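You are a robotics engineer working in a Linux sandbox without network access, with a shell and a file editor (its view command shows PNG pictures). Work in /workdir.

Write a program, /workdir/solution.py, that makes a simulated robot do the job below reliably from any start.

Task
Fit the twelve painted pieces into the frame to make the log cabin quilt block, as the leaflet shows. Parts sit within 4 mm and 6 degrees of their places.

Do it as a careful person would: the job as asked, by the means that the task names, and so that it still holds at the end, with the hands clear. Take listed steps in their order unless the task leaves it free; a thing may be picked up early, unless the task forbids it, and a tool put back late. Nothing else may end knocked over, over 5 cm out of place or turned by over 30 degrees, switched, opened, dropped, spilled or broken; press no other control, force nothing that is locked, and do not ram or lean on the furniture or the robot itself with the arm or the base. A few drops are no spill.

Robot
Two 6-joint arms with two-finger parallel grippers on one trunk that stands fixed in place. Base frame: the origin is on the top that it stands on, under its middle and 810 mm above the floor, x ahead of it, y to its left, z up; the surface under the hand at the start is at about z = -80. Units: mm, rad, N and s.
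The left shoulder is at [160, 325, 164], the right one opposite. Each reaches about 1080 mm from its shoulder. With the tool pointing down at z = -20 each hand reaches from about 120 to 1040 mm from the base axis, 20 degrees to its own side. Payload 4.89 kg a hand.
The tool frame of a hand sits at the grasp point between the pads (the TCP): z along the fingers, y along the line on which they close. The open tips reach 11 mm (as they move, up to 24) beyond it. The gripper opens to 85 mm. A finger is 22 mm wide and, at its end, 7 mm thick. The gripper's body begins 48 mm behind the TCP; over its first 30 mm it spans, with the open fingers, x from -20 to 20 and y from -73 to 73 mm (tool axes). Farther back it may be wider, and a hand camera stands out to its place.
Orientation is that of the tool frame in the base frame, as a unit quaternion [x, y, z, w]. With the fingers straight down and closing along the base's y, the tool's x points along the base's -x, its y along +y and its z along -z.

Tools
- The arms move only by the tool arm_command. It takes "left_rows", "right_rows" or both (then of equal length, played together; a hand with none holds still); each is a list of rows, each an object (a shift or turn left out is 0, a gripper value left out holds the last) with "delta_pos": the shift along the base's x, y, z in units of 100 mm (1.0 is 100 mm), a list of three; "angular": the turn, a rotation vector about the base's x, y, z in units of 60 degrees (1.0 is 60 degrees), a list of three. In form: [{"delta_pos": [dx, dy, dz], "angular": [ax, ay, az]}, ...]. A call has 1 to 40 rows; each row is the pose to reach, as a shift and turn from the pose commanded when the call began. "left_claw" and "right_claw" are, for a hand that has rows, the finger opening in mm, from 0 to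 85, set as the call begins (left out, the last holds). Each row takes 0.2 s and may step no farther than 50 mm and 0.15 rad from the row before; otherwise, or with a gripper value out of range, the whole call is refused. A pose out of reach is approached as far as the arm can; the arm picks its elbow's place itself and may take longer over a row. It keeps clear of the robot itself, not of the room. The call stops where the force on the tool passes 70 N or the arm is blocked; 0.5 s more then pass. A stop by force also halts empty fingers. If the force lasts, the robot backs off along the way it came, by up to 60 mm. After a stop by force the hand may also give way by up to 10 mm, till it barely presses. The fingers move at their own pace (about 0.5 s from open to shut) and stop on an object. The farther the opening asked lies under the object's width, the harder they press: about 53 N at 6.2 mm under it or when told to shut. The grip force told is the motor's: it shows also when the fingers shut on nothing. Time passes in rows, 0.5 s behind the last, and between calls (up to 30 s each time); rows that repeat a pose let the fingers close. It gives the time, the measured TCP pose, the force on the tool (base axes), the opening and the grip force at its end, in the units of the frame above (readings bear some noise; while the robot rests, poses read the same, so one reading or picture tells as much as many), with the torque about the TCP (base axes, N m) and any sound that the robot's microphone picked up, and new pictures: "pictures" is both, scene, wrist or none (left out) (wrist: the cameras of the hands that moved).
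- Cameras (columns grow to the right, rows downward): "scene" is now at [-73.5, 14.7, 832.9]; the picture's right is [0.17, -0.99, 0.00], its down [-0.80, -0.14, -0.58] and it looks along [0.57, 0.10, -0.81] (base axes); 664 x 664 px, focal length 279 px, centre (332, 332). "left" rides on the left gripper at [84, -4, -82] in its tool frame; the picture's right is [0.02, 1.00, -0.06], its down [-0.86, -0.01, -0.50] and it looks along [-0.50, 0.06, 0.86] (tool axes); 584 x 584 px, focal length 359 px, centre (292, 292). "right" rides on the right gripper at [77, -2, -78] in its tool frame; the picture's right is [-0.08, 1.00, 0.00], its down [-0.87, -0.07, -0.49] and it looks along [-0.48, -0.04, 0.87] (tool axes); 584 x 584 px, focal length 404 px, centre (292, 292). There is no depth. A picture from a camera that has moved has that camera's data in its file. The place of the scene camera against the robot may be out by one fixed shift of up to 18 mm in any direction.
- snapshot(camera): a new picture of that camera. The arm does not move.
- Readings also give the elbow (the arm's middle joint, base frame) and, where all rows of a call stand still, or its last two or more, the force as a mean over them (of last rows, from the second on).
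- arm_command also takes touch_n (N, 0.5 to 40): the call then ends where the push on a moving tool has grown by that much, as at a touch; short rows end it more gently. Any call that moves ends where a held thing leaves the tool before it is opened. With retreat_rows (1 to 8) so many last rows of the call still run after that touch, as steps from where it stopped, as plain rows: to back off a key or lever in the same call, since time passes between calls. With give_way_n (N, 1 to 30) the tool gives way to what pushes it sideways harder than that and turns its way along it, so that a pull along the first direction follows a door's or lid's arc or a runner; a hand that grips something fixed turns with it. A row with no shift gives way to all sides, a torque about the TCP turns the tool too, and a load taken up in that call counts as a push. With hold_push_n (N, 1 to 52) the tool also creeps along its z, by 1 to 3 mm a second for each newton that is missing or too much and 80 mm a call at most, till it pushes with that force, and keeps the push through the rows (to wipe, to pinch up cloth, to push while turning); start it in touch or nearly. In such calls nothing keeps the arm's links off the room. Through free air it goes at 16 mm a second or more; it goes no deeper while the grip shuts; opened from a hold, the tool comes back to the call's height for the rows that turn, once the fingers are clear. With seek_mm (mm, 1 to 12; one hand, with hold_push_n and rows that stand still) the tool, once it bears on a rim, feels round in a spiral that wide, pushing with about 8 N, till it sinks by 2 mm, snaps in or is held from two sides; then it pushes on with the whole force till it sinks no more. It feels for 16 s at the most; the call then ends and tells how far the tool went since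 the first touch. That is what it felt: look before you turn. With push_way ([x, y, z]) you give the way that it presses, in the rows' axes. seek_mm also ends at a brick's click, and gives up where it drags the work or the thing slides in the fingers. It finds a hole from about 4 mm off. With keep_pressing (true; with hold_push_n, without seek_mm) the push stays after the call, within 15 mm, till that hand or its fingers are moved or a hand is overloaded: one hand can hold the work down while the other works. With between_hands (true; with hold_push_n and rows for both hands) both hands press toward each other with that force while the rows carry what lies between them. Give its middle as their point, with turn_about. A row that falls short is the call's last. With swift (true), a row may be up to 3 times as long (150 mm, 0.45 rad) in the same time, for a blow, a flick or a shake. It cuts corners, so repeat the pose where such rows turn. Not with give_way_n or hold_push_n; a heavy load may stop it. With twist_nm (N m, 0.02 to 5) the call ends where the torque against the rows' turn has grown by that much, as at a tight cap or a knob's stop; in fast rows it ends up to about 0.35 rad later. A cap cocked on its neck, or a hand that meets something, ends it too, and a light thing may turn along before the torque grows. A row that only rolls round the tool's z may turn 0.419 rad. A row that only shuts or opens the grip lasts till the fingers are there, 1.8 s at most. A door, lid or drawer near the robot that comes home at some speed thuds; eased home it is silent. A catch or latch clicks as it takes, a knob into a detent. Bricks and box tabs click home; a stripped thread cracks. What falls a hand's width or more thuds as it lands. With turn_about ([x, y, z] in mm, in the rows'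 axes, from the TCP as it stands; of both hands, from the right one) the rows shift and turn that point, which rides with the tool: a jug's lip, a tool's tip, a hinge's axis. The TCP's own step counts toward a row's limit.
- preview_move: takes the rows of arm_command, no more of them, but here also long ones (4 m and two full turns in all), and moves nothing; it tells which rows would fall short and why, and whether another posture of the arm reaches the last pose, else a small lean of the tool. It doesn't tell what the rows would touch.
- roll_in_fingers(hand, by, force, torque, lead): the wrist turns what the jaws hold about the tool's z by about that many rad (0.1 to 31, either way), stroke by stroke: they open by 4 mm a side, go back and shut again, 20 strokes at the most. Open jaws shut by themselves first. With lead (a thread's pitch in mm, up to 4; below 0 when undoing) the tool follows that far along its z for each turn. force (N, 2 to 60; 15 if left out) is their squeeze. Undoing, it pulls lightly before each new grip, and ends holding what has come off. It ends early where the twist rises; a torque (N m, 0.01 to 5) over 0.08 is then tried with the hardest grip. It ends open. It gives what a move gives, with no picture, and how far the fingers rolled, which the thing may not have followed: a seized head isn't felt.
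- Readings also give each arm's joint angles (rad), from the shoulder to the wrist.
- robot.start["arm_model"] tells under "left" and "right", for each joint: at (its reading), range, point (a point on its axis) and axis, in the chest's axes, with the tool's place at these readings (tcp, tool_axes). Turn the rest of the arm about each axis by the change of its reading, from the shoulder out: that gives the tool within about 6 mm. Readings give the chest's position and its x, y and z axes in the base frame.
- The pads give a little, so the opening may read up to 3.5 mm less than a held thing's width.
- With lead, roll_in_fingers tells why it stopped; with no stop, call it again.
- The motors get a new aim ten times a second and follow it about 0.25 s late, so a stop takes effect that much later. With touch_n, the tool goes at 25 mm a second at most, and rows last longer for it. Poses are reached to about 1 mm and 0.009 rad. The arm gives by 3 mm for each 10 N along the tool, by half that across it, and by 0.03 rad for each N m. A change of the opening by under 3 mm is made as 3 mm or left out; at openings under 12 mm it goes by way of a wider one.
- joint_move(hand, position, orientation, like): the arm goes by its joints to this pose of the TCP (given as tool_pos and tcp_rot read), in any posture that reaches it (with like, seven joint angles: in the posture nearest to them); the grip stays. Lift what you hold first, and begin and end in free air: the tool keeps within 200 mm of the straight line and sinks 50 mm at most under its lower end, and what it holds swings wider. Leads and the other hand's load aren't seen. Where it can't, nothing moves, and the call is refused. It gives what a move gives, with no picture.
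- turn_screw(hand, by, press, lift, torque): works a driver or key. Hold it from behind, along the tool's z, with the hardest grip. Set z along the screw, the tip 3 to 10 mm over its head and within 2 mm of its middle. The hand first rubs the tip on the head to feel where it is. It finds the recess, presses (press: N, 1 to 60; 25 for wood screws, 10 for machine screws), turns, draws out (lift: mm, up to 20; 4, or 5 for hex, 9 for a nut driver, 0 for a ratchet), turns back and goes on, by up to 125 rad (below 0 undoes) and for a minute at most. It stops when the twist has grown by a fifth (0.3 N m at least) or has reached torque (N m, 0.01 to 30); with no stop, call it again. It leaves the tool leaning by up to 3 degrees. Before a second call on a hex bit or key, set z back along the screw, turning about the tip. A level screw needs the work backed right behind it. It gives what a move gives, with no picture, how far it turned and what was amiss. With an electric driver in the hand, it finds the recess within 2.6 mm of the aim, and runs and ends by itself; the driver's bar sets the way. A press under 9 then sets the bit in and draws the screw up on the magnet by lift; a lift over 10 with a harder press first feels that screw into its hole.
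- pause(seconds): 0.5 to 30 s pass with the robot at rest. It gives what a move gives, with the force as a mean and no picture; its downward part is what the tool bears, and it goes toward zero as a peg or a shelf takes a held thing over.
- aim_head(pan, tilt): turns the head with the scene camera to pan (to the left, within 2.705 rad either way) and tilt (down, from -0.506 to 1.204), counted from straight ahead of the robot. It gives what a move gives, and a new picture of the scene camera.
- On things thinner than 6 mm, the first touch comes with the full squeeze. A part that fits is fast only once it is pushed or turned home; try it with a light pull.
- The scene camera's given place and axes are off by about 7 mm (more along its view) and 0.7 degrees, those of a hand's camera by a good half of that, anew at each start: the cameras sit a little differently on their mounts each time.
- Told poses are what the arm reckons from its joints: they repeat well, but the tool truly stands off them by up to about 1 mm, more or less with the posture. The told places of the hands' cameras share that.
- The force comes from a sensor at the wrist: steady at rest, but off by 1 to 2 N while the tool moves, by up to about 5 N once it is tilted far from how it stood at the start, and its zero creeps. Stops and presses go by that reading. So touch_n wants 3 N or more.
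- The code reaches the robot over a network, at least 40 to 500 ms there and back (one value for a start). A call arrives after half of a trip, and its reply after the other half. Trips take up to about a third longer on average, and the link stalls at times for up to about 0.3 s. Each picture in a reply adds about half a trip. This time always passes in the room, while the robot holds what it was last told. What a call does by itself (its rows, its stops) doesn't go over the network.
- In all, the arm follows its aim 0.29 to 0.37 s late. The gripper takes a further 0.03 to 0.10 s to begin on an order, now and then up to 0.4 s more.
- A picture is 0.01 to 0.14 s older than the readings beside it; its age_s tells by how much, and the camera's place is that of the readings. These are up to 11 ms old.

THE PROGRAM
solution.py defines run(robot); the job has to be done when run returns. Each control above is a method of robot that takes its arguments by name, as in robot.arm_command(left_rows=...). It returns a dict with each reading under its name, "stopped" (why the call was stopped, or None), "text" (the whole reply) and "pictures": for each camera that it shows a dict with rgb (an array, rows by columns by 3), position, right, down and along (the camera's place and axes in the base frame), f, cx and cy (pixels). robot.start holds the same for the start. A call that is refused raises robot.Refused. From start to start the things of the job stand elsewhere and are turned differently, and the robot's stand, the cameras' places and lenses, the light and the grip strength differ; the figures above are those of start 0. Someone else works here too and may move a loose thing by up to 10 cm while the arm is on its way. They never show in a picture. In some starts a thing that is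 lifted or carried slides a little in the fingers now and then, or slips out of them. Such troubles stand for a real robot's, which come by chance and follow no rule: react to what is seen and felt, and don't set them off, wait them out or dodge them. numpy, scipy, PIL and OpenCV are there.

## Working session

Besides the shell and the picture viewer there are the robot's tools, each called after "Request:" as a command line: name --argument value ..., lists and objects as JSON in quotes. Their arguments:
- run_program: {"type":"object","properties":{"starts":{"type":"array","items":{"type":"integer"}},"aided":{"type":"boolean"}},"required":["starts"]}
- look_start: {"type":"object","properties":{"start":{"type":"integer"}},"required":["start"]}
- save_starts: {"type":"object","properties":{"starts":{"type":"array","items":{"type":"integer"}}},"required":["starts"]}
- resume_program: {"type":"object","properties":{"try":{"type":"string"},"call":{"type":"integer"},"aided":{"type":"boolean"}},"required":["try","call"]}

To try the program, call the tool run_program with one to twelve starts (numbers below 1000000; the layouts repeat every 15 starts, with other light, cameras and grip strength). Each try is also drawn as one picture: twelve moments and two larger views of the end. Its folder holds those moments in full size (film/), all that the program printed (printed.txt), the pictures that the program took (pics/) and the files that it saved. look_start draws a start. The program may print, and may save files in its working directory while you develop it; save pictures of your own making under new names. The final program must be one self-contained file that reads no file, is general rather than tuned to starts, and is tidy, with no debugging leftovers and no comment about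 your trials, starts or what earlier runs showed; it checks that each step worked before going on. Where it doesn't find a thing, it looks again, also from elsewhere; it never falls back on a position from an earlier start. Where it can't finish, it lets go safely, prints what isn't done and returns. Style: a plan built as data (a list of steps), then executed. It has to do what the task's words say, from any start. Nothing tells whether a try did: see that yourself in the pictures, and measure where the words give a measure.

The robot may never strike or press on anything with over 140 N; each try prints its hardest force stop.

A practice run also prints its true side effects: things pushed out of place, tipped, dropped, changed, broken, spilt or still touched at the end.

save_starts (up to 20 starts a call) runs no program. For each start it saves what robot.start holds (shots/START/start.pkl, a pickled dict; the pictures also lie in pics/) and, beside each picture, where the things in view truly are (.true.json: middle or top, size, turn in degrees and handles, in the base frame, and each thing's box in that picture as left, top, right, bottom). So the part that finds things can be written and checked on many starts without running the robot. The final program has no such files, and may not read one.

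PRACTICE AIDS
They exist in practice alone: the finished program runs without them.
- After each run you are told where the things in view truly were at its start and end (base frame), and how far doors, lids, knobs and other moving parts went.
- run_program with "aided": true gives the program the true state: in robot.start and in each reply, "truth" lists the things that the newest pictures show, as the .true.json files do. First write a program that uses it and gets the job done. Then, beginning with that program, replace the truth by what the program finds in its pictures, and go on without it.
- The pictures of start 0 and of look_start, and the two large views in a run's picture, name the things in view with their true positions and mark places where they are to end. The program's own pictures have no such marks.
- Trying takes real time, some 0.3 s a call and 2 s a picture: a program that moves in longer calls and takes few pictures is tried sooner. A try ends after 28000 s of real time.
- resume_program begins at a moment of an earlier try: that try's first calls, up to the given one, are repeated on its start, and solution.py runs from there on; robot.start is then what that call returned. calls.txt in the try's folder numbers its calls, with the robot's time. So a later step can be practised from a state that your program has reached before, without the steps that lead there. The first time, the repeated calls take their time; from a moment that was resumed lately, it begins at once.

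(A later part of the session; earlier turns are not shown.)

```bash
cd /workdir && cat src/g_job.py
```

```text
# ---------------------------------------------------------------- the job

SURVEY = [(260, -90), (260, 140), (-270, 150), (-270, -90)]       # places to look at, around the frame
SEARCH = SURVEY + [(0, -110), (0, 120), (400, 0), (-400, 0), (380, 260), (-370, 270)]


class Builder:
    """What is known of the table, and the steps of the job."""

    def __init__(self, robot):
        self.robot = robot
        self.arms = [Arm(robot, side) for side in ("left", "right")]
        self.arm = self.frame = self.tint = self.table = None
        self.skew = 0.0         # turns the hand for the first pictures, so that a second attempt gets other ones
        self.overviews = []     # pictures of the table from high up
        self.places = {}        # where each loose piece was last seen
        self.seated = {}        # where each fitted piece lies
        self.held = None        # the piece in the fingers
        self.nudges = Counter()

    # ---- looking

    def travel(self, goal, **options):
        self.arm.follow(self.arm.route(self.arm.aim, goal, self.frame.at + 120 * UP, 40), **options)

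    def look(self, target, distance, yaw=None, aside=(0, 0), claw=85):
        """Takes a picture of a point. aside: where the camera stands instead, along the tool's x and y."""
        arm = self.arm
        outward = heading(bearing(target - arm.base))
        yaw = yaw_and_lean(arm.aim.axes)[0] if yaw is None else yaw
        sight = np.array([82 - aside[0], -aside[1], -80]) + distance * np.array([-np.sin(0.35), 0, np.cos(0.35)])
        ways = product((0, 0.6, -0.6, 1.2, -1.2, 2, -2, np.pi), np.arange(0, 0.9, 0.17), (0, 0.2, 0.4))
        for twist, out, north in sorted(ways, key=lambda way: abs(way[0]) + 2 * way[1] + 2 * way[2]):
            axes = hand_axes(yaw + twist, np.cross(out * outward + north * self.frame.axes[:, 1], UP))
            pose = Pose(target - axes @ sight, axes)
            if arm.room(pose) > 20 and not (arm.leaflet and arm.leaflet.hides(pose.world([82, 0, -80]), target)):
                self.travel(pose, claw=claw, picture=True)
                return arm.view()
        raise Trouble("the camera can't get there")

    def note_frame(self, views, *held):
        """Follows the frame, which has some play in its jig."""
        frame = follow_frame(self.frame, views, [*held, *self.boxes().values(), self.frame.centre_square])
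        self.seated = {piece: frame.carries(self.frame.sees(box)) for piece, box in self.seated.items()}
        DEBUG('  frame moved', self.frame.local(frame.at), round(1e3 * bearing(self.frame.sees(frame).axes[:, 0]), 1))
        self.frame = frame

    def note_block(self, views):
        """Checks the fitted pieces. One that has left its slot counts as loose again."""
        self.note_frame(views)
        for piece, box in list(self.seated.items()):
            others = [other for other in self.seated.values() if other is not box] + self.frame.solids()[:5]
            seen = follow_piece(piece, box, views, self.tint, others)
            if seen and is_seated(seen, self.frame.slot(piece)):
                self.seated[piece] = at_rest(seen, self.frame)
            else:
                DEBUG('  unseated', piece.name, seen and misfit(seen, self.frame.slot(piece)))
                self.places[piece] = seen or box
                del self.seated[piece]

    def inspect(self, piece, target, distance, yaw):
        """Updates all that a pair of pictures shows. Returns how many of the two show this piece."""
        views = [self.look(target, distance, yaw, side * distance * np.array([0.07, 0.25]), 0) for side in (1, -1)]
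        if self.frame.spans(target):
            self.note_block(views)
        wanted = None if piece in self.seated else piece
        found = find_pieces(views, self.frame, self.tint, self.arm.leaflet, self.places, self.seated, wanted)
        for seen, (box, agreeing) in found.items():
            if agreeing > 1 or seen == piece or seen not in self.places:
                self.places[seen] = box
            if agreeing > 1 and is_seated(box, self.frame.slot(seen)):
                self.seated[seen] = self.places.pop(seen)
        return found[piece][1] if piece in found else 0

    def look_closely(self, piece):
        """Tells whether two close pictures show the piece, about where it was last seen."""
        for twist in (0.0, 0.0, 0.9, -0.9) if piece in self.places else ():
            box, yaw = self.places[piece], yaw_and_lean(self.arm.aim.axes)[0]
            yaw += twist + wrap(bearing(box.axes[:, 0]) - yaw, np.pi if piece.units > 1 else np.pi / 2)
            agreeing = self.inspect(piece, box.top, 200 + 11 * piece.units, yaw)
            if agreeing > 1:
                return True
            if not agreeing:
                break
        self.places.pop(piece, None)
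        return False

    def locate(self, piece):
        """Finds a piece: where it was last seen, or else wherever it is now."""
        last = self.places[piece].at if piece in self.places else self.arm.aim.at
        if self.look_closely(piece):
            return
        targets = [np.r_[last[:2], self.frame.at[2]]] + [self.frame.world([x, y, 0]) for x, y in SEARCH]
        targets.sort(key=lambda target: np.linalg.norm(target - last))
        for (distance, twist), target in product(((360, 0.0), (280, 1.2), (320, -1.2)), targets):
            with suppress(Trouble):
                self.inspect(piece, target, distance, bearing(target - self.arm.base) + twist)
                if piece in self.seated or self.look_closely(piece):
                    return
        raise Impossible(f"the {piece.name} is nowhere to be seen")

    def boxes(self):
        return {**self.places, **self.seated}

    def obstacles(self, piece):
        return [*self.frame.solids(), *(box for other, box in self.boxes().items() if other != piece)]

    def strays(self):
        """The loose pieces that lie astray in the frame, the topmost first."""
        astray = [piece for piece, box in self.places.items()
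                  if self.frame.spans(box.footprint()) and not is_near(box, self.frame.slot(piece))]
        return sorted(astray, key=lambda piece: -self.places[piece].at[2])

    # ---- getting ready

    def raise_hands(self):
        for arm in self.arms:
            arm.move(arm.aim.shifted(UP * max(HIGH - arm.aim.at[2], 0)))

    def scene_pictures(self):
        yield self.robot.start["pictures"]["scene"]
        for pan in (0.0, 0.6, -0.6):
            yield self.robot.aim_head(pan=pan, tilt=0.85)["pictures"]["scene"]

    def find_frame(self):
        """Spots the frame from the head, brings the nearer hand over it and draws the other one back."""
        for near in (near for shot in self.scene_pictures() for near in likely_frames(View(shot))):
            self.arm, idle = sorted(self.arms, key=lambda arm: np.linalg.norm(arm.base - near))
            rest = idle.base + 360 * heading(bearing(idle.aim.at - idle.base))
            idle.move(Pose(np.r_[rest[:2], HIGH], idle.aim.axes))
            near[2] = ROUGH_TOP
            self.frame = Frame(near, np.eye(3), 1.0)
            frame = find_frame(self.look(near, 420, bearing(near - self.arm.base) + self.skew), near)
            if frame:
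                self.frame = frame
                return
        raise Trouble("the frame is nowhere to be seen")

    def refit_frame(self, views, top=None):
        self.frame, share = fit_frame(self.frame, views, self.arm.mount, [7, 5, 4, 3, 2, 2], top)
        if share < 0.6:
            raise Trouble("the pictures of the frame don't agree")

    def survey(self):
        """Finds the hanger and the leaflet in pictures from high up."""
        arm, top = self.arm, self.frame.centre_square.top
        outward = bearing(top - arm.base) + self.skew
        views = self.overviews = [self.look(top, 370 - 30 * twist, outward + twist) for twist in (0, -1.5, 1.5)]
        tops = [find_centre_square(view, top, 60) for view in views]
        if not all(tops):
            raise Trouble("the centre square doesn't show")
        self.frame = align_camera(self.frame, views, [found[0] for found in tops], arm.mount)
        self.refit_frame(views)
        self.frame = face_hanger(self.frame, views)
        for x, y in SURVEY:
            views.append(self.look(self.frame.world([x, y, 0]), 410, outward))
        self.refit_frame(views)
        self.tint = table_tint(self.frame, views)
        arm.leaflet = find_leaflet(self.frame, views, self.tint)

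    def measure(self):
        """Measures the frame from close by and by touch, and with that the places of the pieces."""
        arm, top = self.arm, self.frame.centre_square.top
        outward = bearing(top - arm.base) + self.skew
        views = self.overviews + [self.look(top, 170, outward + twist) for twist in (-1.5, 1.5)]
        self.refit_frame(views)
        above = Pose(self.frame.centre_square.top + (tip_reach(0) + 20) * UP, arm.aim.axes)
        arm.move(above, claw=0)
        touched = arm.feel(above.shifted(-35 * UP))
        height = arm.pose.at[2] - tip_reach(0)
        arm.move(above.shifted(30 * UP))
        if not touched:
            raise Trouble("the fingers missed the centre square")
        self.refit_frame(views, height)
        arm.leaflet = find_leaflet(self.frame, views, self.tint)
        found = find_pieces(self.overviews, self.frame, self.tint, arm.leaflet, {}, {})
        self.places = {piece: box for piece, (box, _) in found.items()}
        self.table = Table(self.frame, self.overviews, self.tint, list(self.places.values()))

    # ---- handling a piece

    def grips_on(self, piece, box, leans=STRAIGHT):
        table = self.frame.box([0, 0, TABLE_TOP - 50], [2000, 2000, 50])
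        return grips(box, self.arm, [table, *self.obstacles(piece)], leans)

    def pick(self, piece, grip):
        """Takes the piece, after a last look from just above it."""
        arm, box = self.arm, self.places[piece]
        back = -30 * grip.hand.axes[:, 2]
        self.travel(grip.hand.shifted(back + 35 * UP))
        arm.move(grip.hand.shifted(back), claw=grip.opening, picture=True)
        view, others = arm.view(), self.obstacles(piece)
        seen = fit_box(box, [view], [2, 2, 0.2, 0.002, 0.002, 0.03], [8, 5, 3, 2], others)
        if paint_on(seen, view, self.tint) == (not piece.blue) or np.nansum(support(seen, view, others) - 0.5) < 0.6:
            raise Trouble("it isn't where it was")
        hand = seen.carries(box.sees(grip.hand))
        arm.feel(hand.shifted(0.6 * back), hand)
        if np.linalg.norm(arm.pose.at - hand.at) > 2.5:
            raise Trouble("something is in the fingers' way")
        arm.set_claw(grip.width - SQUEEZE)
        if not arm.holds or arm.reading("width") > grip.width + 5:
            raise Trouble("the fingers didn't close on it")
        self.held, arm.load = piece, arm.pose.sees(seen)
        del self.places[piece]

    def carry(self, goal, **options):
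        """Carries the held piece to just above a pose, slowly and as low as the things under its way allow."""
        arm, obstacles = self.arm, self.obstacles(self.held)
        start = arm.aim.shifted(20 * UP)
        poses = [start, *arm.route(start, goal.shifted(20 * UP), self.frame.at + 65 * UP, 20)]
        outline = np.vstack([arm.load.footprint(), gripper_outline(arm.reading("width")).reshape(-1, 3)])
        heights = []
        for pose in poses:
            points = pose.world(outline)
            unseen = min(0.25 * np.linalg.norm(points - start.world(outline), axis=1).max(), 20)
            spare = min(points[:, 2].min() - self.frame.level(TABLE_TOP + unseen), *(box.headroom(points) for box in obstacles))
            low = pose.shifted((9 - spare) * UP)
            heights.append(low.at[2] if arm.room(low) > 3 else max(low.at[2], pose.at[2]))
        heights = ndimage.grey_dilation(heights, structure=-12.0 * np.abs(np.arange(-20, 21)).clip(1) + 12, mode="nearest")
        poses = [replace(pose, at=np.r_[pose.at[:2], height]) for pose, height in zip(poses, heights)]
        arm.follow(arm.line(arm.aim, poses[0], 12) + poses[1:], **options)

    def release(self, margin=4):
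        """Opens the fingers and draws them back."""
        arm = self.arm
        if self.held:
            self.places[self.held] = upright(arm.pose.carries(arm.load))
        self.held = arm.load = None
        arm.set_claw(min(arm.reading("width") + 2 * margin, 85))
        back = arm.aim.shifted(-25 * arm.aim.axes[:, 2])
        arm.move(back, back.shifted(35 * UP), step=15)

    def spots(self, piece, box, hand):
        """Poses in which the hand sets a piece down on bare table for a square grip, the nearest first."""
        arm, frame = self.arm, self.frame
        load, obstacles = hand.sees(box), [*self.obstacles(piece), arm.leaflet]
        outline = gripper_outline(np.ptp(load.corners()[:, 1]) + 10)
        on_side = box.half[2] > box.half[1]
        grid = level_grid(frame.at, 400, 20, frame.level(TABLE_TOP) + box.half[2]).reshape(-1, 3)
        grid = grid[np.abs(np.linalg.norm((grid - arm.base)[:, :2], axis=1) - 630) < 240]
        for other in obstacles:
            grid = grid[other.distance(grid) > 32]
        costs = np.linalg.norm(grid - box.at, axis=1) + 6 * np.maximum(120 - self.table.from_edge(grid), 0)
        options = product(zip(costs, grid), np.radians(np.arange(-90, 91, 15)), (-0.85, 0.85) if on_side else (0,))
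        for (_, at), twist, roll in sorted(options, key=lambda option: option[0][0] + 150 * abs(option[1])):
            spot = Box(at, turn(UP * (bearing(box.axes[:, 0]) + twist)), box.half)
            around = spot.footprint(25 if on_side else 10)
            if clearance(around + 2 * UP, obstacles) < 10:
                continue
            held = spot.turned([roll, 0, 0])
            hand = held.shifted(UP * (around[0, 2] - held.corners()[:, 2].min())).holder(load)
            fingers = hand.world(outline)
            if (min(arm.room(hand), arm.room(hand.shifted(60 * UP))) > 8 and clearance(fingers, obstacles) > 5
                    and fingers[..., 2].min() > around[0, 2] and self.table.is_free(around)):
                lying = replace(spot, half=piece_half(piece.units, frame.scale))
                if any(grip.square for grip in islice(self.grips_on(piece, lying), 1)):
                    yield hand

    def set_down(self, hand):
        self.carry(hand)
        self.arm.feel(hand.shifted(-4 * UP))
        self.release(5)

    def set_aside(self, piece, leans):
        """Tries to move a piece to where the hand can take it squarely. One on its side is tipped over there."""
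        for grip in islice(self.grips_on(piece, self.places[piece], leans), 12):
            for hand in self.spots(piece, self.places[piece], grip.hand):
                self.pick(piece, grip)
                self.set_down(hand)
                return True
        return False

    def put_back(self):
        """Lays the held piece on the table, to take it afresh."""
        hand = next(self.spots(self.held, self.arm.aim.carries(self.arm.load), self.arm.aim), None)
        if hand:
            self.set_down(hand)
        else:
            self.let_go()

    def let_go(self):
        """Lowers what the hand holds onto whatever is under it, and gets the fingers clear."""
        arm = self.arm
        if self.held and arm.holds:
            with suppress(Trouble):
                arm.feel(arm.aim.shifted(UP * (self.frame.level(TABLE_TOP + THICK / 2) - arm.aim.world(arm.load.at)[2])))
        if self.held or arm.aim.at[2] < self.frame.at[2] + 90:
            self.release()

    def drag(self, piece, leans):
        """Tries to draw a piece that is hemmed in into the open, with the finger tips pressed on its top."""
        arm, box = self.arm, self.places[piece]
        outward = heading(bearing(box.at - arm.base))
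        turns = [hand_axes(bearing(outward) + twist, np.cross(lean * outward, UP))
                 for lean, twist in product(sorted({abs(pitch) for pitch, _ in leans}), (0, 0.8, -0.8, 1.6, -1.6))]
        hands = (Pose(box.top - tip_reach(0) * axes[:, 2], axes) for axes in turns)
        hand = next((hand for hand in hands if min(arm.room(hand), arm.room(hand.shifted(50 * UP))) > 8), None)
        for distance, angle in product((12, 20, 30, 45), np.arange(8) * np.pi / 4) if hand else ():
            way = distance * heading(bearing(box.axes[:, 0]) + angle)
            swept = box.footprint(-2.5) + 3 * UP + np.linspace(0, way, 6)[:, None]
            if (min(arm.room(hand.shifted(way)), clearance(swept, self.obstacles(piece))) > 0
                    and self.table.from_edge(box.at + way) > min(self.table.from_edge(box.at) - 3, 50)
                    and any(self.grips_on(piece, box.shifted(0.8 * way), leans))):
                self.travel(hand.shifted(50 * UP), claw=0)
                if not arm.feel(hand.shifted(-6 * UP)):
                    raise Trouble("the fingers missed it")
                arm.move(arm.aim, arm.aim.shifted(way), step=3, hold_push_n=5, push_way=[0, 0, -1])
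                arm.move(arm.pose.shifted(50 * UP), step=15)
                DEBUG('dragged', way @ box.axes)
                self.places[piece] = box.shifted(way)
                return True
        return False

    def insert(self, piece):
        """Lowers the held piece beside its slot, slides it against the block and sets it down."""
        arm, k = self.arm, self.frame.scale
        load = replace(arm.load, at=arm.load.at * [1, 0, 1], axes=arm.load.axes.round())
        beside = self.frame.slot(piece)
        beside = beside.shifted(beside.axes @ [0, 7, 4])
        loads = [load.turned(UP * angle) for angle in np.arange(0, 6, np.pi if piece.units > 1 else np.pi / 2)]
        loads = [load for load in loads if min(arm.room(beside.holder(load).shifted(z * UP)) for z in (0, 25)) > 3]
        if not loads:
            raise Trouble("the arm can't reach the slot with this grip")
        load = min(loads, key=lambda load: abs(arm.posture(beside.holder(load))[1] - arm.posture(arm.aim)[1]))
        self.carry(beside.holder(load), picture=True)
        view = arm.view()
        held = held_piece(arm.pose.carries(load), view)
        arm.load = load = arm.pose.sees(held)
        self.note_frame([view], held)
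        frame, slot = self.frame, self.frame.slot(piece)
        DEBUG('load', load.at, turn_vector(load.axes @ load.axes.round().T) * 1e3)

        def hand(along, out, up, pitch=0.0):
            return slot.shifted(slot.axes @ [along, out, up]).turned([0, pitch, 0]).holder(load)

        ends = [end for end in (-1, 1) if np.abs(frame.local(slot.world([end * slot.half[0], 0, 0]))).max() > 80 * k]
        along, over_rim = -1.0 * sum(ends), RIM_TOP * k + 3
        if arm.feel(hand(along, 7, THICK * k + 4), hand(along, 7, over_rim)):
            raise Trouble("something lies beside its slot")
        outermost = max(np.abs(piece.slot)) > 2.5
        arm.feel(hand(along, -4 if outermost else -0.5, over_rim), step=1.5)
        out = slot.local(arm.aim.world(load.at))[1]
        DEBUG('in', slot.local(arm.pose.world(load.at)), arm.reading('contact_force'))
        if len(ends) == 2:
            arm.move(hand(-3, out, over_rim), hand(-3, out, RIM_TOP * k + 0.7, 0.045), step=2)
            arm.feel(hand(3, out, RIM_TOP * k + 0.7, 0.045), step=0.7)
            DEBUG('end', slot.local(arm.pose.world(load.at)), arm.reading('contact_force'))
            along = slot.local(arm.pose.world(load.at))[0] - 0.3
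            arm.move(hand(along, out, RIM_TOP * k - 0.7, 0.025))
            arm.feel(hand(along, out, RIM_TOP * k - 2.8), hand(along, out, 0), step=0.7)
        else:
            arm.feel(hand(along, out, 0), step=1.5)
        DEBUG('down', slot.local(arm.pose.world(load.at)), arm.reading('contact_force'), 'tip', round(arm.pose.at[2] - 23.7 - frame.level(THICK), 1))
        self.release()
        self.places[piece] = slot

    def push(self, piece, line, back, extra=0.0):
        """Pushes a piece home with the shut fingers, from behind all the pieces that lie in line with it.

        line: a point on the line of the push. back: the side that the fingers come from. Both in its slot's axes.
        """
        arm, slot = self.arm, self.frame.slot(piece)
        yaw = yaw_and_lean(arm.aim.axes)[0]
        yaws = yaw + wrap(bearing(slot.axes[:, 0]) - yaw, np.pi) + np.array([0, np.pi])
        at, back = slot.world([*line, slot.half[2] - 6 + tip_reach(0)]), slot.axes @ [*back, 0]
        hand = max((Pose(at, hand_axes(yaw)) for yaw in yaws), key=lambda hand: min(arm.room(hand.shifted(40 * back)), 5))
        tips, boxes, in_line = hand.world(gripper_outline(0)[:, :2]), self.boxes(), {piece}
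        for start in np.arange(5.0, 200):
            touched = {other for other, box in boxes.items() if box.distance(tips + start * back).min() < 3}
            in_line |= {other for other in touched if boxes[other].hides(at - 21 * UP, at - 21 * UP + 200 * back)}
            if not touched & in_line:
                break
        end = max(((self.frame.slot(other).corners() - at) @ back).max() for other in in_line)
        end += abs(back @ hand.axes) @ [FINGER / 2, 3, 0] - extra
        self.travel(hand.shifted(start * back + 35 * UP), claw=0)
        if arm.feel(hand.shifted(start * back)):
            raise Trouble("there is no room for the fingers")
        arm.feel(hand.shifted(min(end, start) * back), step=1.5)
        DEBUG('pushed', slot.local(arm.pose.at), start, round(end, 1), len(in_line))
        away = arm.aim.shifted(3 * back)
        arm.move(away, away.shifted(40 * UP), step=10)

    def nudge(self, piece):
        """Pushes a piece that lies close to its slot home: lengthwise if need be, then against the block."""
        slot = self.frame.slot(piece)
        box = slot.sees(self.places[piece])
        raised = box.axes[2, 0] * box.axes[0, 0] * box.half[0]
        if abs(box.at[0]) > 1.5 or abs(raised) > 1.5:
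            self.push(piece, (0, box.at[1]), (np.sign(raised if abs(raised) > 1.5 else box.at[0]), 0), abs(raised) / 2)
        self.push(piece, (slot.local(self.frame.at)[0] / 2, 0), (0, 1))
        self.places[piece] = slot

    def advance(self, due):
        """Brings a piece a step nearer to its slot, or first clears away one that lies astray in the frame."""
        piece = (self.strays() + [due])[0]
        self.locate(piece)
        DEBUG(piece.name, *misfit(self.boxes()[piece], self.frame.slot(piece)), round(np.degrees(self.boxes()[piece].tilt), 1), [p.name for p in self.strays()])
        if piece in self.seated or piece != (self.strays() + [due])[0]:
            return
        if is_near(self.places[piece], self.frame.slot(piece)):
            self.nudges[piece] += 1
            if self.nudges[piece] % 3:
                self.nudge(piece)
                return
        grip = next(self.grips_on(piece, self.places[piece]), None)
        if grip and grip.square and self.strays() in ([], [due]):
            self.pick(piece, grip)
            self.insert(piece)
        elif not any(way(piece, leans) for leans in (STRAIGHT, LEANING) for way in (self.set_aside, self.drag)):
            raise Trouble("the fingers can't get at it")

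    def fit(self, piece):
        """Works until pictures show this piece and all that come before it in their slots."""
        for _ in range(30):
            missing = [due for due in PIECES[:PIECES.index(piece) + 1] if due not in self.seated]
            if not missing:
                return
            try:
                if self.held:
                    self.put_back()
                    self.look_over_block()
                else:
                    self.advance(missing[0])
            except Trouble as trouble:
                print(f"Fitting the {missing[0].name}: {trouble}.")
                if not (self.held and self.arm.holds):
                    self.let_go()
        raise Impossible(f"the {missing[0].name} won't go into its slot")

    def look_over_block(self):
        top = self.frame.centre_square.top
        self.inspect(None, top, 290, bearing(top - self.arm.base) + self.skew)

    def check_block(self):
        self.look_over_block()
        self.fit(PIECES[-1])

    def withdraw(self):
        """Lets go of whatever the hand holds, and parks it high over the frame."""
        if self.arm:
            self.let_go()
            self.travel(Pose(np.r_[self.frame.at[:2], HIGH], hand_axes(bearing(self.frame.at - self.arm.base))), claw=85)


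PLAN = [
    ("raise the hands", Builder.raise_hands),
    ("find the frame", Builder.find_frame),
    ("survey the table", Builder.survey),
    ("measure the frame", Builder.measure),
    *((f"fit the {piece.name}", Builder.fit, piece) for piece in PIECES),
    ("check the whole block", Builder.check_block),
    ("take the hand away", Builder.withdraw),
]


def do_step(builder, name, action, *arguments):
    for builder.skew in (0.0, 0.5, -0.5):
        try:
            return action(builder, *arguments)
        except (Trouble, builder.robot.Refused) as trouble:
            print(f"Trying to {name}: {trouble}.")
    raise Impossible(f"three attempts to {name} failed")


def run(robot):
    builder = Builder(robot)
    for number, step in enumerate(PLAN):
        try:
            do_step(builder, *step)
        except Impossible as reason:
            with suppress(Trouble, robot.Refused):
                builder.withdraw()
            print(f"Stopped: {reason}. Not done: {', '.join(name for name, *_ in PLAN[number:])}.")
            return
    print("The block is complete.")
```

```bash
cd /workdir && cat src/c_view.py src/d_frame.py
```

```text
# ---------------------------------------------------------------- pictures and edges

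TINT = np.float32([[-0.35, 0, 0.35], [-0.5, 1, -0.5]]).T                    # from log colour to blueness and greenness
VIVID = np.float32([[0.58, 0.58, 0.58], [-1.6, 0, 1.6], [-1.2, 2.4, -1.2]]).T     # stresses hue, which has less grain


def sample(image, pixels):
    """An image's values at pixel positions of any shape."""
    flat = pixels.reshape(-1, 2).astype(np.float32)
    rows = np.pad(flat, ((0, 1024 - len(flat) % 1024), (0, 0))).reshape(-1, 1024, 2)
    values = cv2.remap(image, rows, None, cv2.INTER_LINEAR, borderMode=cv2.BORDER_REPLICATE)
    return values.reshape(-1, *image.shape[2:])[:len(flat)].reshape(pixels.shape[:-1] + image.shape[2:])


class View:
    """A picture, with the place that it was taken from."""

    def __init__(self, shot, mount=np.zeros(8), tool=None, opening=0.0):
        self.mount, self.tool, self.opening = mount, tool, opening
        self.mask = self.masked_for = None
        self.given = Pose(np.array(shot["position"]), np.stack([shot["right"], shot["down"], shot["along"]], 1))
        self.focal, self.centre = shot["f"], np.array([shot["cx"], shot["cy"]]) - 0.5
        rgb = cv2.GaussianBlur(shot["rgb"].astype(np.float32), (0, 0), 0.7)
        self.rgb = rgb * np.float32(100 / np.percentile(rgb, 75))
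        self.log = np.log(self.rgb + 8)
        self.tint = np.log(cv2.GaussianBlur(self.rgb, (0, 0), 1.2) + 4) @ TINT
        self.vivid = self.rgb @ VIVID
        self.grain = np.median(np.linalg.norm(np.diff(cv2.blur(self.vivid, (1, 5)), axis=1), axis=-1))

    def camera(self, mount=None):
        mount = self.mount if mount is None else mount
        camera = self.given.carries(Pose(mount[:3], turn(mount[3:6])))
        if self.tool is None:
            return camera
        return Pose(self.tool.at, turn([*mount[6:], 0])).carries(camera.shifted(-self.tool.at))

    def project(self, points, mount=None):
        local = self.camera(mount).local(points)
        return local[..., :2] / np.maximum(local[..., 2:], 1.0) * self.focal + self.centre

    def rays(self, pixels):
        flat = (pixels - self.centre) / self.focal
        return unit(np.concatenate([flat, np.ones_like(flat[..., :1])], -1) @ self.camera().axes.T)

    def on_level(self, pixels, z):
        """The points at height z that show at these pixels."""
        eye, rays = self.camera().at, self.rays(pixels)
        return eye + rays * (z - eye[2]) / np.minimum(rays[..., 2:], -1e-3)

    def past_gripper(self):
        """A mask of the pixels that the gripper doesn't hide."""
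        mask = np.ones(self.rgb.shape[:2], np.float32)
        if self.tool is not None:
            for cuts in gripper_outline(self.opening):
                for corners in np.concatenate([cuts[:-1], cuts[1:]], axis=1):
                    pixels = self.project(self.tool.world(corners))
                    cv2.fillConvexPoly(mask, cv2.convexHull(pixels.round().astype(np.int32)), 0.0)
        return cv2.erode(mask, np.ones((7, 7)), borderValue=0)

    def shows(self, points, others=()):
        """Which of the points are in the picture, and hidden by neither the gripper nor these boxes."""
        if self.masked_for != tuple(self.mount):
            self.mask, self.masked_for = self.past_gripper(), tuple(self.mount)
        shown, eye = sample(self.mask, self.project(points)) > 0.99, self.camera().at
        for other in others:
            shown &= ~replace(other, half=other.half - 0.8).hides(eye, points)
        return shown

    def looks_down_on(self, point):
        return unit(self.camera().at - point)[2] > 0.57

    def colour(self, points):
        """The logarithms of red, green and blue at these points."""
        return sample(self.log, self.project(points))

    def across(self, points, tangents):
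        """The pixels of points on edges, and the edges' normals in the picture."""
        pixels = self.project(points)
        return pixels, unit(self.project(points + tangents) - pixels)[..., ::-1] * [1, -1]

    def contrast(self, points, tangents, width=1.2):
        """The step in colour across edges at these points."""
        pixels, normals = self.across(points, tangents)
        return sample(self.log, pixels + width * normals) - sample(self.log, pixels - width * normals)

    def find_edges(self, points, tangents, reach):
        """The strongest edge within so many pixels of each point: its pixel, its normal and whether there is one."""
        pixels, normals = self.across(points, tangents)
        offsets = np.arange(-reach - 1, reach + 1.01, 0.5)
        grid = pixels[:, None] + offsets[:, None] * normals[:, None]
        along = (normals[:, ::-1] * [1, -1])[:, None]
        profile = np.mean([sample(self.vivid, grid + s * along) for s in (-2, -1, 0, 1, 2)], 0)
        slope = np.linalg.norm(profile[:, 2:] - profile[:, :-2], axis=-1)
        peaks = (slope[:, 1:-1] >= slope[:, :-2]) & (slope[:, 1:-1] > slope[:, 2:])
        merit = peaks * slope[:, 1:-1] * np.exp(-0.7 * (offsets[2:-2] / reach) ** 2)
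        rows, best = np.arange(len(points)), merit.argmax(1) + 1
        before, peak, after = (slope[rows, best + i] for i in (-1, 0, 1))
        offset = offsets[best + 1] + 0.25 * (before - after) / np.minimum(before - 2 * peak + after, -1e-6)
        return pixels + offset[:, None] * normals, normals, (merit.max(1) > 0) & (peak > 2.5 * self.grain)


def solve(misses, guess, centre, spread, scale):
    """Robust least squares of misses in pixels, with a Gaussian prior on the unknowns."""
    x = np.array(guess, float)
    for _ in range(3):
        miss = misses(x)
        slopes = np.stack([(misses(x + step) - miss) / 1e-3 for step in np.diag(spread * 1e-3)], 1)
        weighted = slopes.T / (1 + (miss / scale) ** 2) ** 2 / (1 + scale) ** 2
        x -= spread * np.linalg.solve(weighted @ slopes + np.eye(len(x)), weighted @ miss + (x - centre) / spread)
    return x


def fit_edges(views, edges, pixels_of, guess, spread, reaches, centre=None):
    """Draws a model onto the edges in the pictures.

    edges(x, view) gives the model's visible edge points: as keys, as points and their tangents.
    pixels_of(x, view, keys) tells where they show. Returns the unknowns and the share of points on an edge.
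    """
    x, spread = np.array(guess, float), np.array(spread, float)
    centre = x.copy() if centre is None else centre
    for reach in reaches:
        found, count = [], 0
        for view in views:
            keys, points, tangents = edges(x, view)
            if len(keys):
                pixels, normals, good = view.find_edges(points, tangents, reach)
                found.append((view, keys[good], pixels[good], normals[good]))
                count += len(keys)
        if not found:
            return x, 0.0

        def misses(trial):
            return np.concatenate([((pixels_of(trial, v, k) - p) * n).sum(1) for v, k, p, n in found])

        x = solve(misses, x, centre, spread, reach / 2)
    return x, (np.abs(misses(x)) < 1.0).sum() / count


def level_grid(centre, reach, step, z):
    offsets = np.arange(-reach, reach + step / 2, step)
    x, y = np.meshgrid(centre[0] + offsets, centre[1] + offsets, indexing="ij")
    return np.stack([x, y, np.full_like(x, z)], -1)


def ring(image, radius, count=16):
    """For each pixel, the image's values on a circle around it."""
    return np.stack([ndimage.shift(image, np.round(radius * heading(a)[:2]), order=0, mode="nearest")
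                     for a in np.arange(count) * 2 * np.pi / count])


def peaks_of(score, grid, least, apart, count):
    score, found = score.copy(), []
    while len(found) < count and score.max() > least:
        found.append(grid[np.unravel_index(score.argmax(), score.shape)])
        score[np.linalg.norm(grid - found[-1], axis=-1) < apart] = least
    return found
# ---------------------------------------------------------------- the frame

YELLOW, WARM = np.array([0.5, 0.5, -1.0]), np.array([1.0, -0.5, -0.5])


def piece_half(units, scale=1.0, on_side=False):
    half = np.array([UNIT * units - PLAY, UNIT - PLAY, THICK]) * scale / 2
    return half[[0, 2, 1]] if on_side else half


@dataclass(frozen=True)
class Frame(Pose):
    """The middle of the frame's floor, with y toward the hanger."""
    scale: float

    def point(self, nominal):
        return self.world(np.asarray(nominal, float) * self.scale)

    def level(self, nominal):
        return self.at[2] + nominal * self.scale

    def box(self, middle, half):
        return Box(self.point(middle), self.axes, np.array(half) * self.scale)

    def spans(self, points):
        """Whether any of the points lies over the frame."""
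        return np.abs(self.local(points)[..., :2]).max(-1).min() < RIM_OUT * self.scale

    @property
    def centre_square(self):
        return self.box([0, 0, THICK / 2], piece_half(1))

    def slot(self, piece):
        """The piece in its place, with y pointing away from the centre."""
        box = self.box([*np.multiply(piece.slot, UNIT), THICK / 2], piece_half(piece.units))
        return box.turned(UP * (bearing(piece.side) - np.pi / 2))

    def solids(self):
        """The centre square, the four sides of the rim, the jig and the hanger."""
        def slab(x, y, half_x, half_y, top):
            return self.box([x, y, (top + TABLE_TOP) / 2], [half_x, half_y, (top - TABLE_TOP) / 2])

        middle, half = (RIM_OUT + RIM_IN) / 2, (RIM_OUT - RIM_IN) / 2
        rim = [slab(x * middle, y * middle, half if x else RIM_OUT, half if y else RIM_OUT, RIM_TOP)
               for x, y in (EAST, SOUTH, WEST, NORTH)]
        return [self.centre_square, *rim, slab(0, 0, JIG_OUT, JIG_OUT, 0), slab(0, JIG_OUT, 14, 13, -4)]


def frame_edges():
    """Points and tangents on the top edges of the rim and of the centre square."""
    points, tangents = [], []
    for half, z, count in ((RIM_OUT, RIM_TOP, 24), (RIM_IN, RIM_TOP, 24),
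                           ((UNIT - PLAY) / 2 - BEVEL, THICK - BEVEL, 8)):
        for angle in np.arange(4) * np.pi / 2:
            along = heading(angle + np.pi / 2)
            points += [half * (heading(angle) + t * along) + z * UP for t in np.linspace(-0.8, 0.8, count)]
            tangents += [along] * count
    return np.array(points), np.array(tangents)


def likely_frames(view):
    """Places in a scene picture that look like a wooden square with a yellow dot, the best first."""
    step = 8.0
    grid = level_grid([700, 0], 1000, step, ROUGH_TOP - 15)
    colour = view.colour(grid)
    warm, bright = colour @ WARM, colour @ [0.5, 0.5, -0.7]
    inside = np.concatenate([ring(warm, 40 / step), ring(warm, 80 / step)])
    square = np.percentile(inside, 20, axis=0) - np.percentile(ring(warm, 175 / step), 70, axis=0)
    dot = bright - np.percentile(ring(bright, 45 / step), 85, axis=0)
    ahead = view.shows(grid) & (grid[..., 0] > 250) & (grid[..., 0] < 1150)
    return peaks_of(np.minimum(square, dot) * ahead, grid, 0.08, 200, 3)


def find_centre_square(view, near, reach):
    """Where a hand camera shows a yellow square with a blue drop, the best first."""
    grid = level_grid(near, reach, 1.0, near[2])
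    yellow = ndimage.gaussian_filter(view.colour(grid) @ YELLOW, 1.0)
    around = np.percentile(ring(yellow, 8.5), 25, axis=0)
    score = np.minimum(around - yellow, 2 * (around - np.median(ring(yellow, 30), axis=0)))
    return peaks_of(score * view.shows(grid), grid, 0.25, 30, 3)


def find_frame(view, near):
    """The frame as one picture shows it, up to quarter turns; None if it isn't there."""
    points, tangents = frame_edges()
    best, merit = None, 0.55
    for top in find_centre_square(view, near, 300):
        for yaw, scale in product(np.radians(np.arange(0, 90, 1.0)), np.arange(0.84, 1.17, 0.015)):
            frame = Frame(top - THICK * scale * UP, turn(yaw * UP), scale)
            steps = np.linalg.norm(view.contrast(frame.point(points), tangents @ frame.axes.T, 2.5), axis=-1)
            score = np.minimum(steps / 0.4, 1).mean()
            if score > merit:
                best, merit = frame, score
    return best


def frame_from(x):
    return Frame(x[:3], turn(x[3] * UP), x[4])


def align_camera(frame, views, tops, mount):
    """A first estimate of the camera's mount, from the centre square as seen with the hand turned several ways."""
    pixels = [view.project(top) for view, top in zip(views, tops)]

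    def misses(x):
        return 3 * np.concatenate([view.project(x[:3], x[3:]) - p for view, p in zip(views, pixels)])

    guess = np.r_[frame.centre_square.top, mount]
    x = solve(misses, guess, guess, np.r_[50, 50, 8, MOUNT_SPREAD] * 50, 50)
    mount[:] = x[3:]
    return frame.shifted(x[:3] - guess[:3])


MOUNT_SPREAD = np.array([4, 4, 6, 0.007, 0.007, 0.007, 0.003, 0.003])


def fit_frame(frame, views, mount, reaches, top=None):
    """Fits the frame and the camera's mount to the pictures. top: the centre square's height, once felt."""
    points, tangents = frame_edges()
    points = points - THICK * UP

    def edges(x, view):
        trial = frame_from(x)
        shown = view.shows(trial.point(points))
        return points[shown], trial.point(points[shown]), tangents[shown] @ trial.axes.T

    def pixels_of(x, view, keys):
        return view.project(frame_from(x).point(keys), x[5:])

    x = np.r_[frame.centre_square.top, bearing(frame.axes[:, 0]), frame.scale, mount]
    centre = np.r_[x[:2], ROUGH_TOP if top is None else top, x[3], 1.0, np.zeros(8)]
    spread = np.r_[50, 50, 10 if top is None else 0.02, 0.3, 0.1, MOUNT_SPREAD]
    for reach in reaches:
        x, share = fit_edges(views, edges, pixels_of, x, spread, [reach], centre)
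        mount[:] = x[5:]
    return frame_from(x).shifted(-THICK * x[4] * UP), share


def follow_frame(frame, views, others):
    """The frame as it shows from close by, past the boxes that hide parts of it."""
    points, tangents = frame_edges()

    def moved(x):
        return frame.shifted(x[:3]).turned(x[3] * UP)

    def edges(x, view):
        trial = moved(x)
        shown = view.shows(trial.point(points), others)
        return points[shown], trial.point(points[shown]), tangents[shown] @ trial.axes.T

    x, share = fit_edges(views, edges, lambda x, view, keys: view.project(moved(x).point(keys)),
                         np.zeros(4), [1.5, 1.5, 0.03, 0.01], [6, 4, 3, 2])
    if share < 0.5:
        raise Trouble("the frame isn't where it was")
    return moved(x)


def face_hanger(frame, views):
    """The frame with its y axis toward the hanger, a brass tab with a hole."""
    tab = np.array([[x, y, -5] for x in (-10, 10) for y in (116, 120, 124)], float)
    hole, beside = tab * [0.1, 0, 1] + [0, 116, 0], tab * [2, 1, 1]
    turned = [frame.turned(UP * quarter * np.pi / 2) for quarter in range(4)]
    scores = []
    for trial in turned:
        signs = [0.0]
        for view in views:
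            if view.shows(trial.point(beside)).all():
                brass, dark, table = (view.colour(trial.point(points)) for points in (tab, hole, beside))
                signs.append(min(np.median((brass - table) @ YELLOW), np.median((brass - dark)[:, 0])))
        scores.append(np.median(signs))
    second, best = np.argsort(scores)[-2:]
    if scores[best] < max(0.12, 2 * scores[second]):
        raise Trouble("the hanger doesn't show")
    return turned[best]
```

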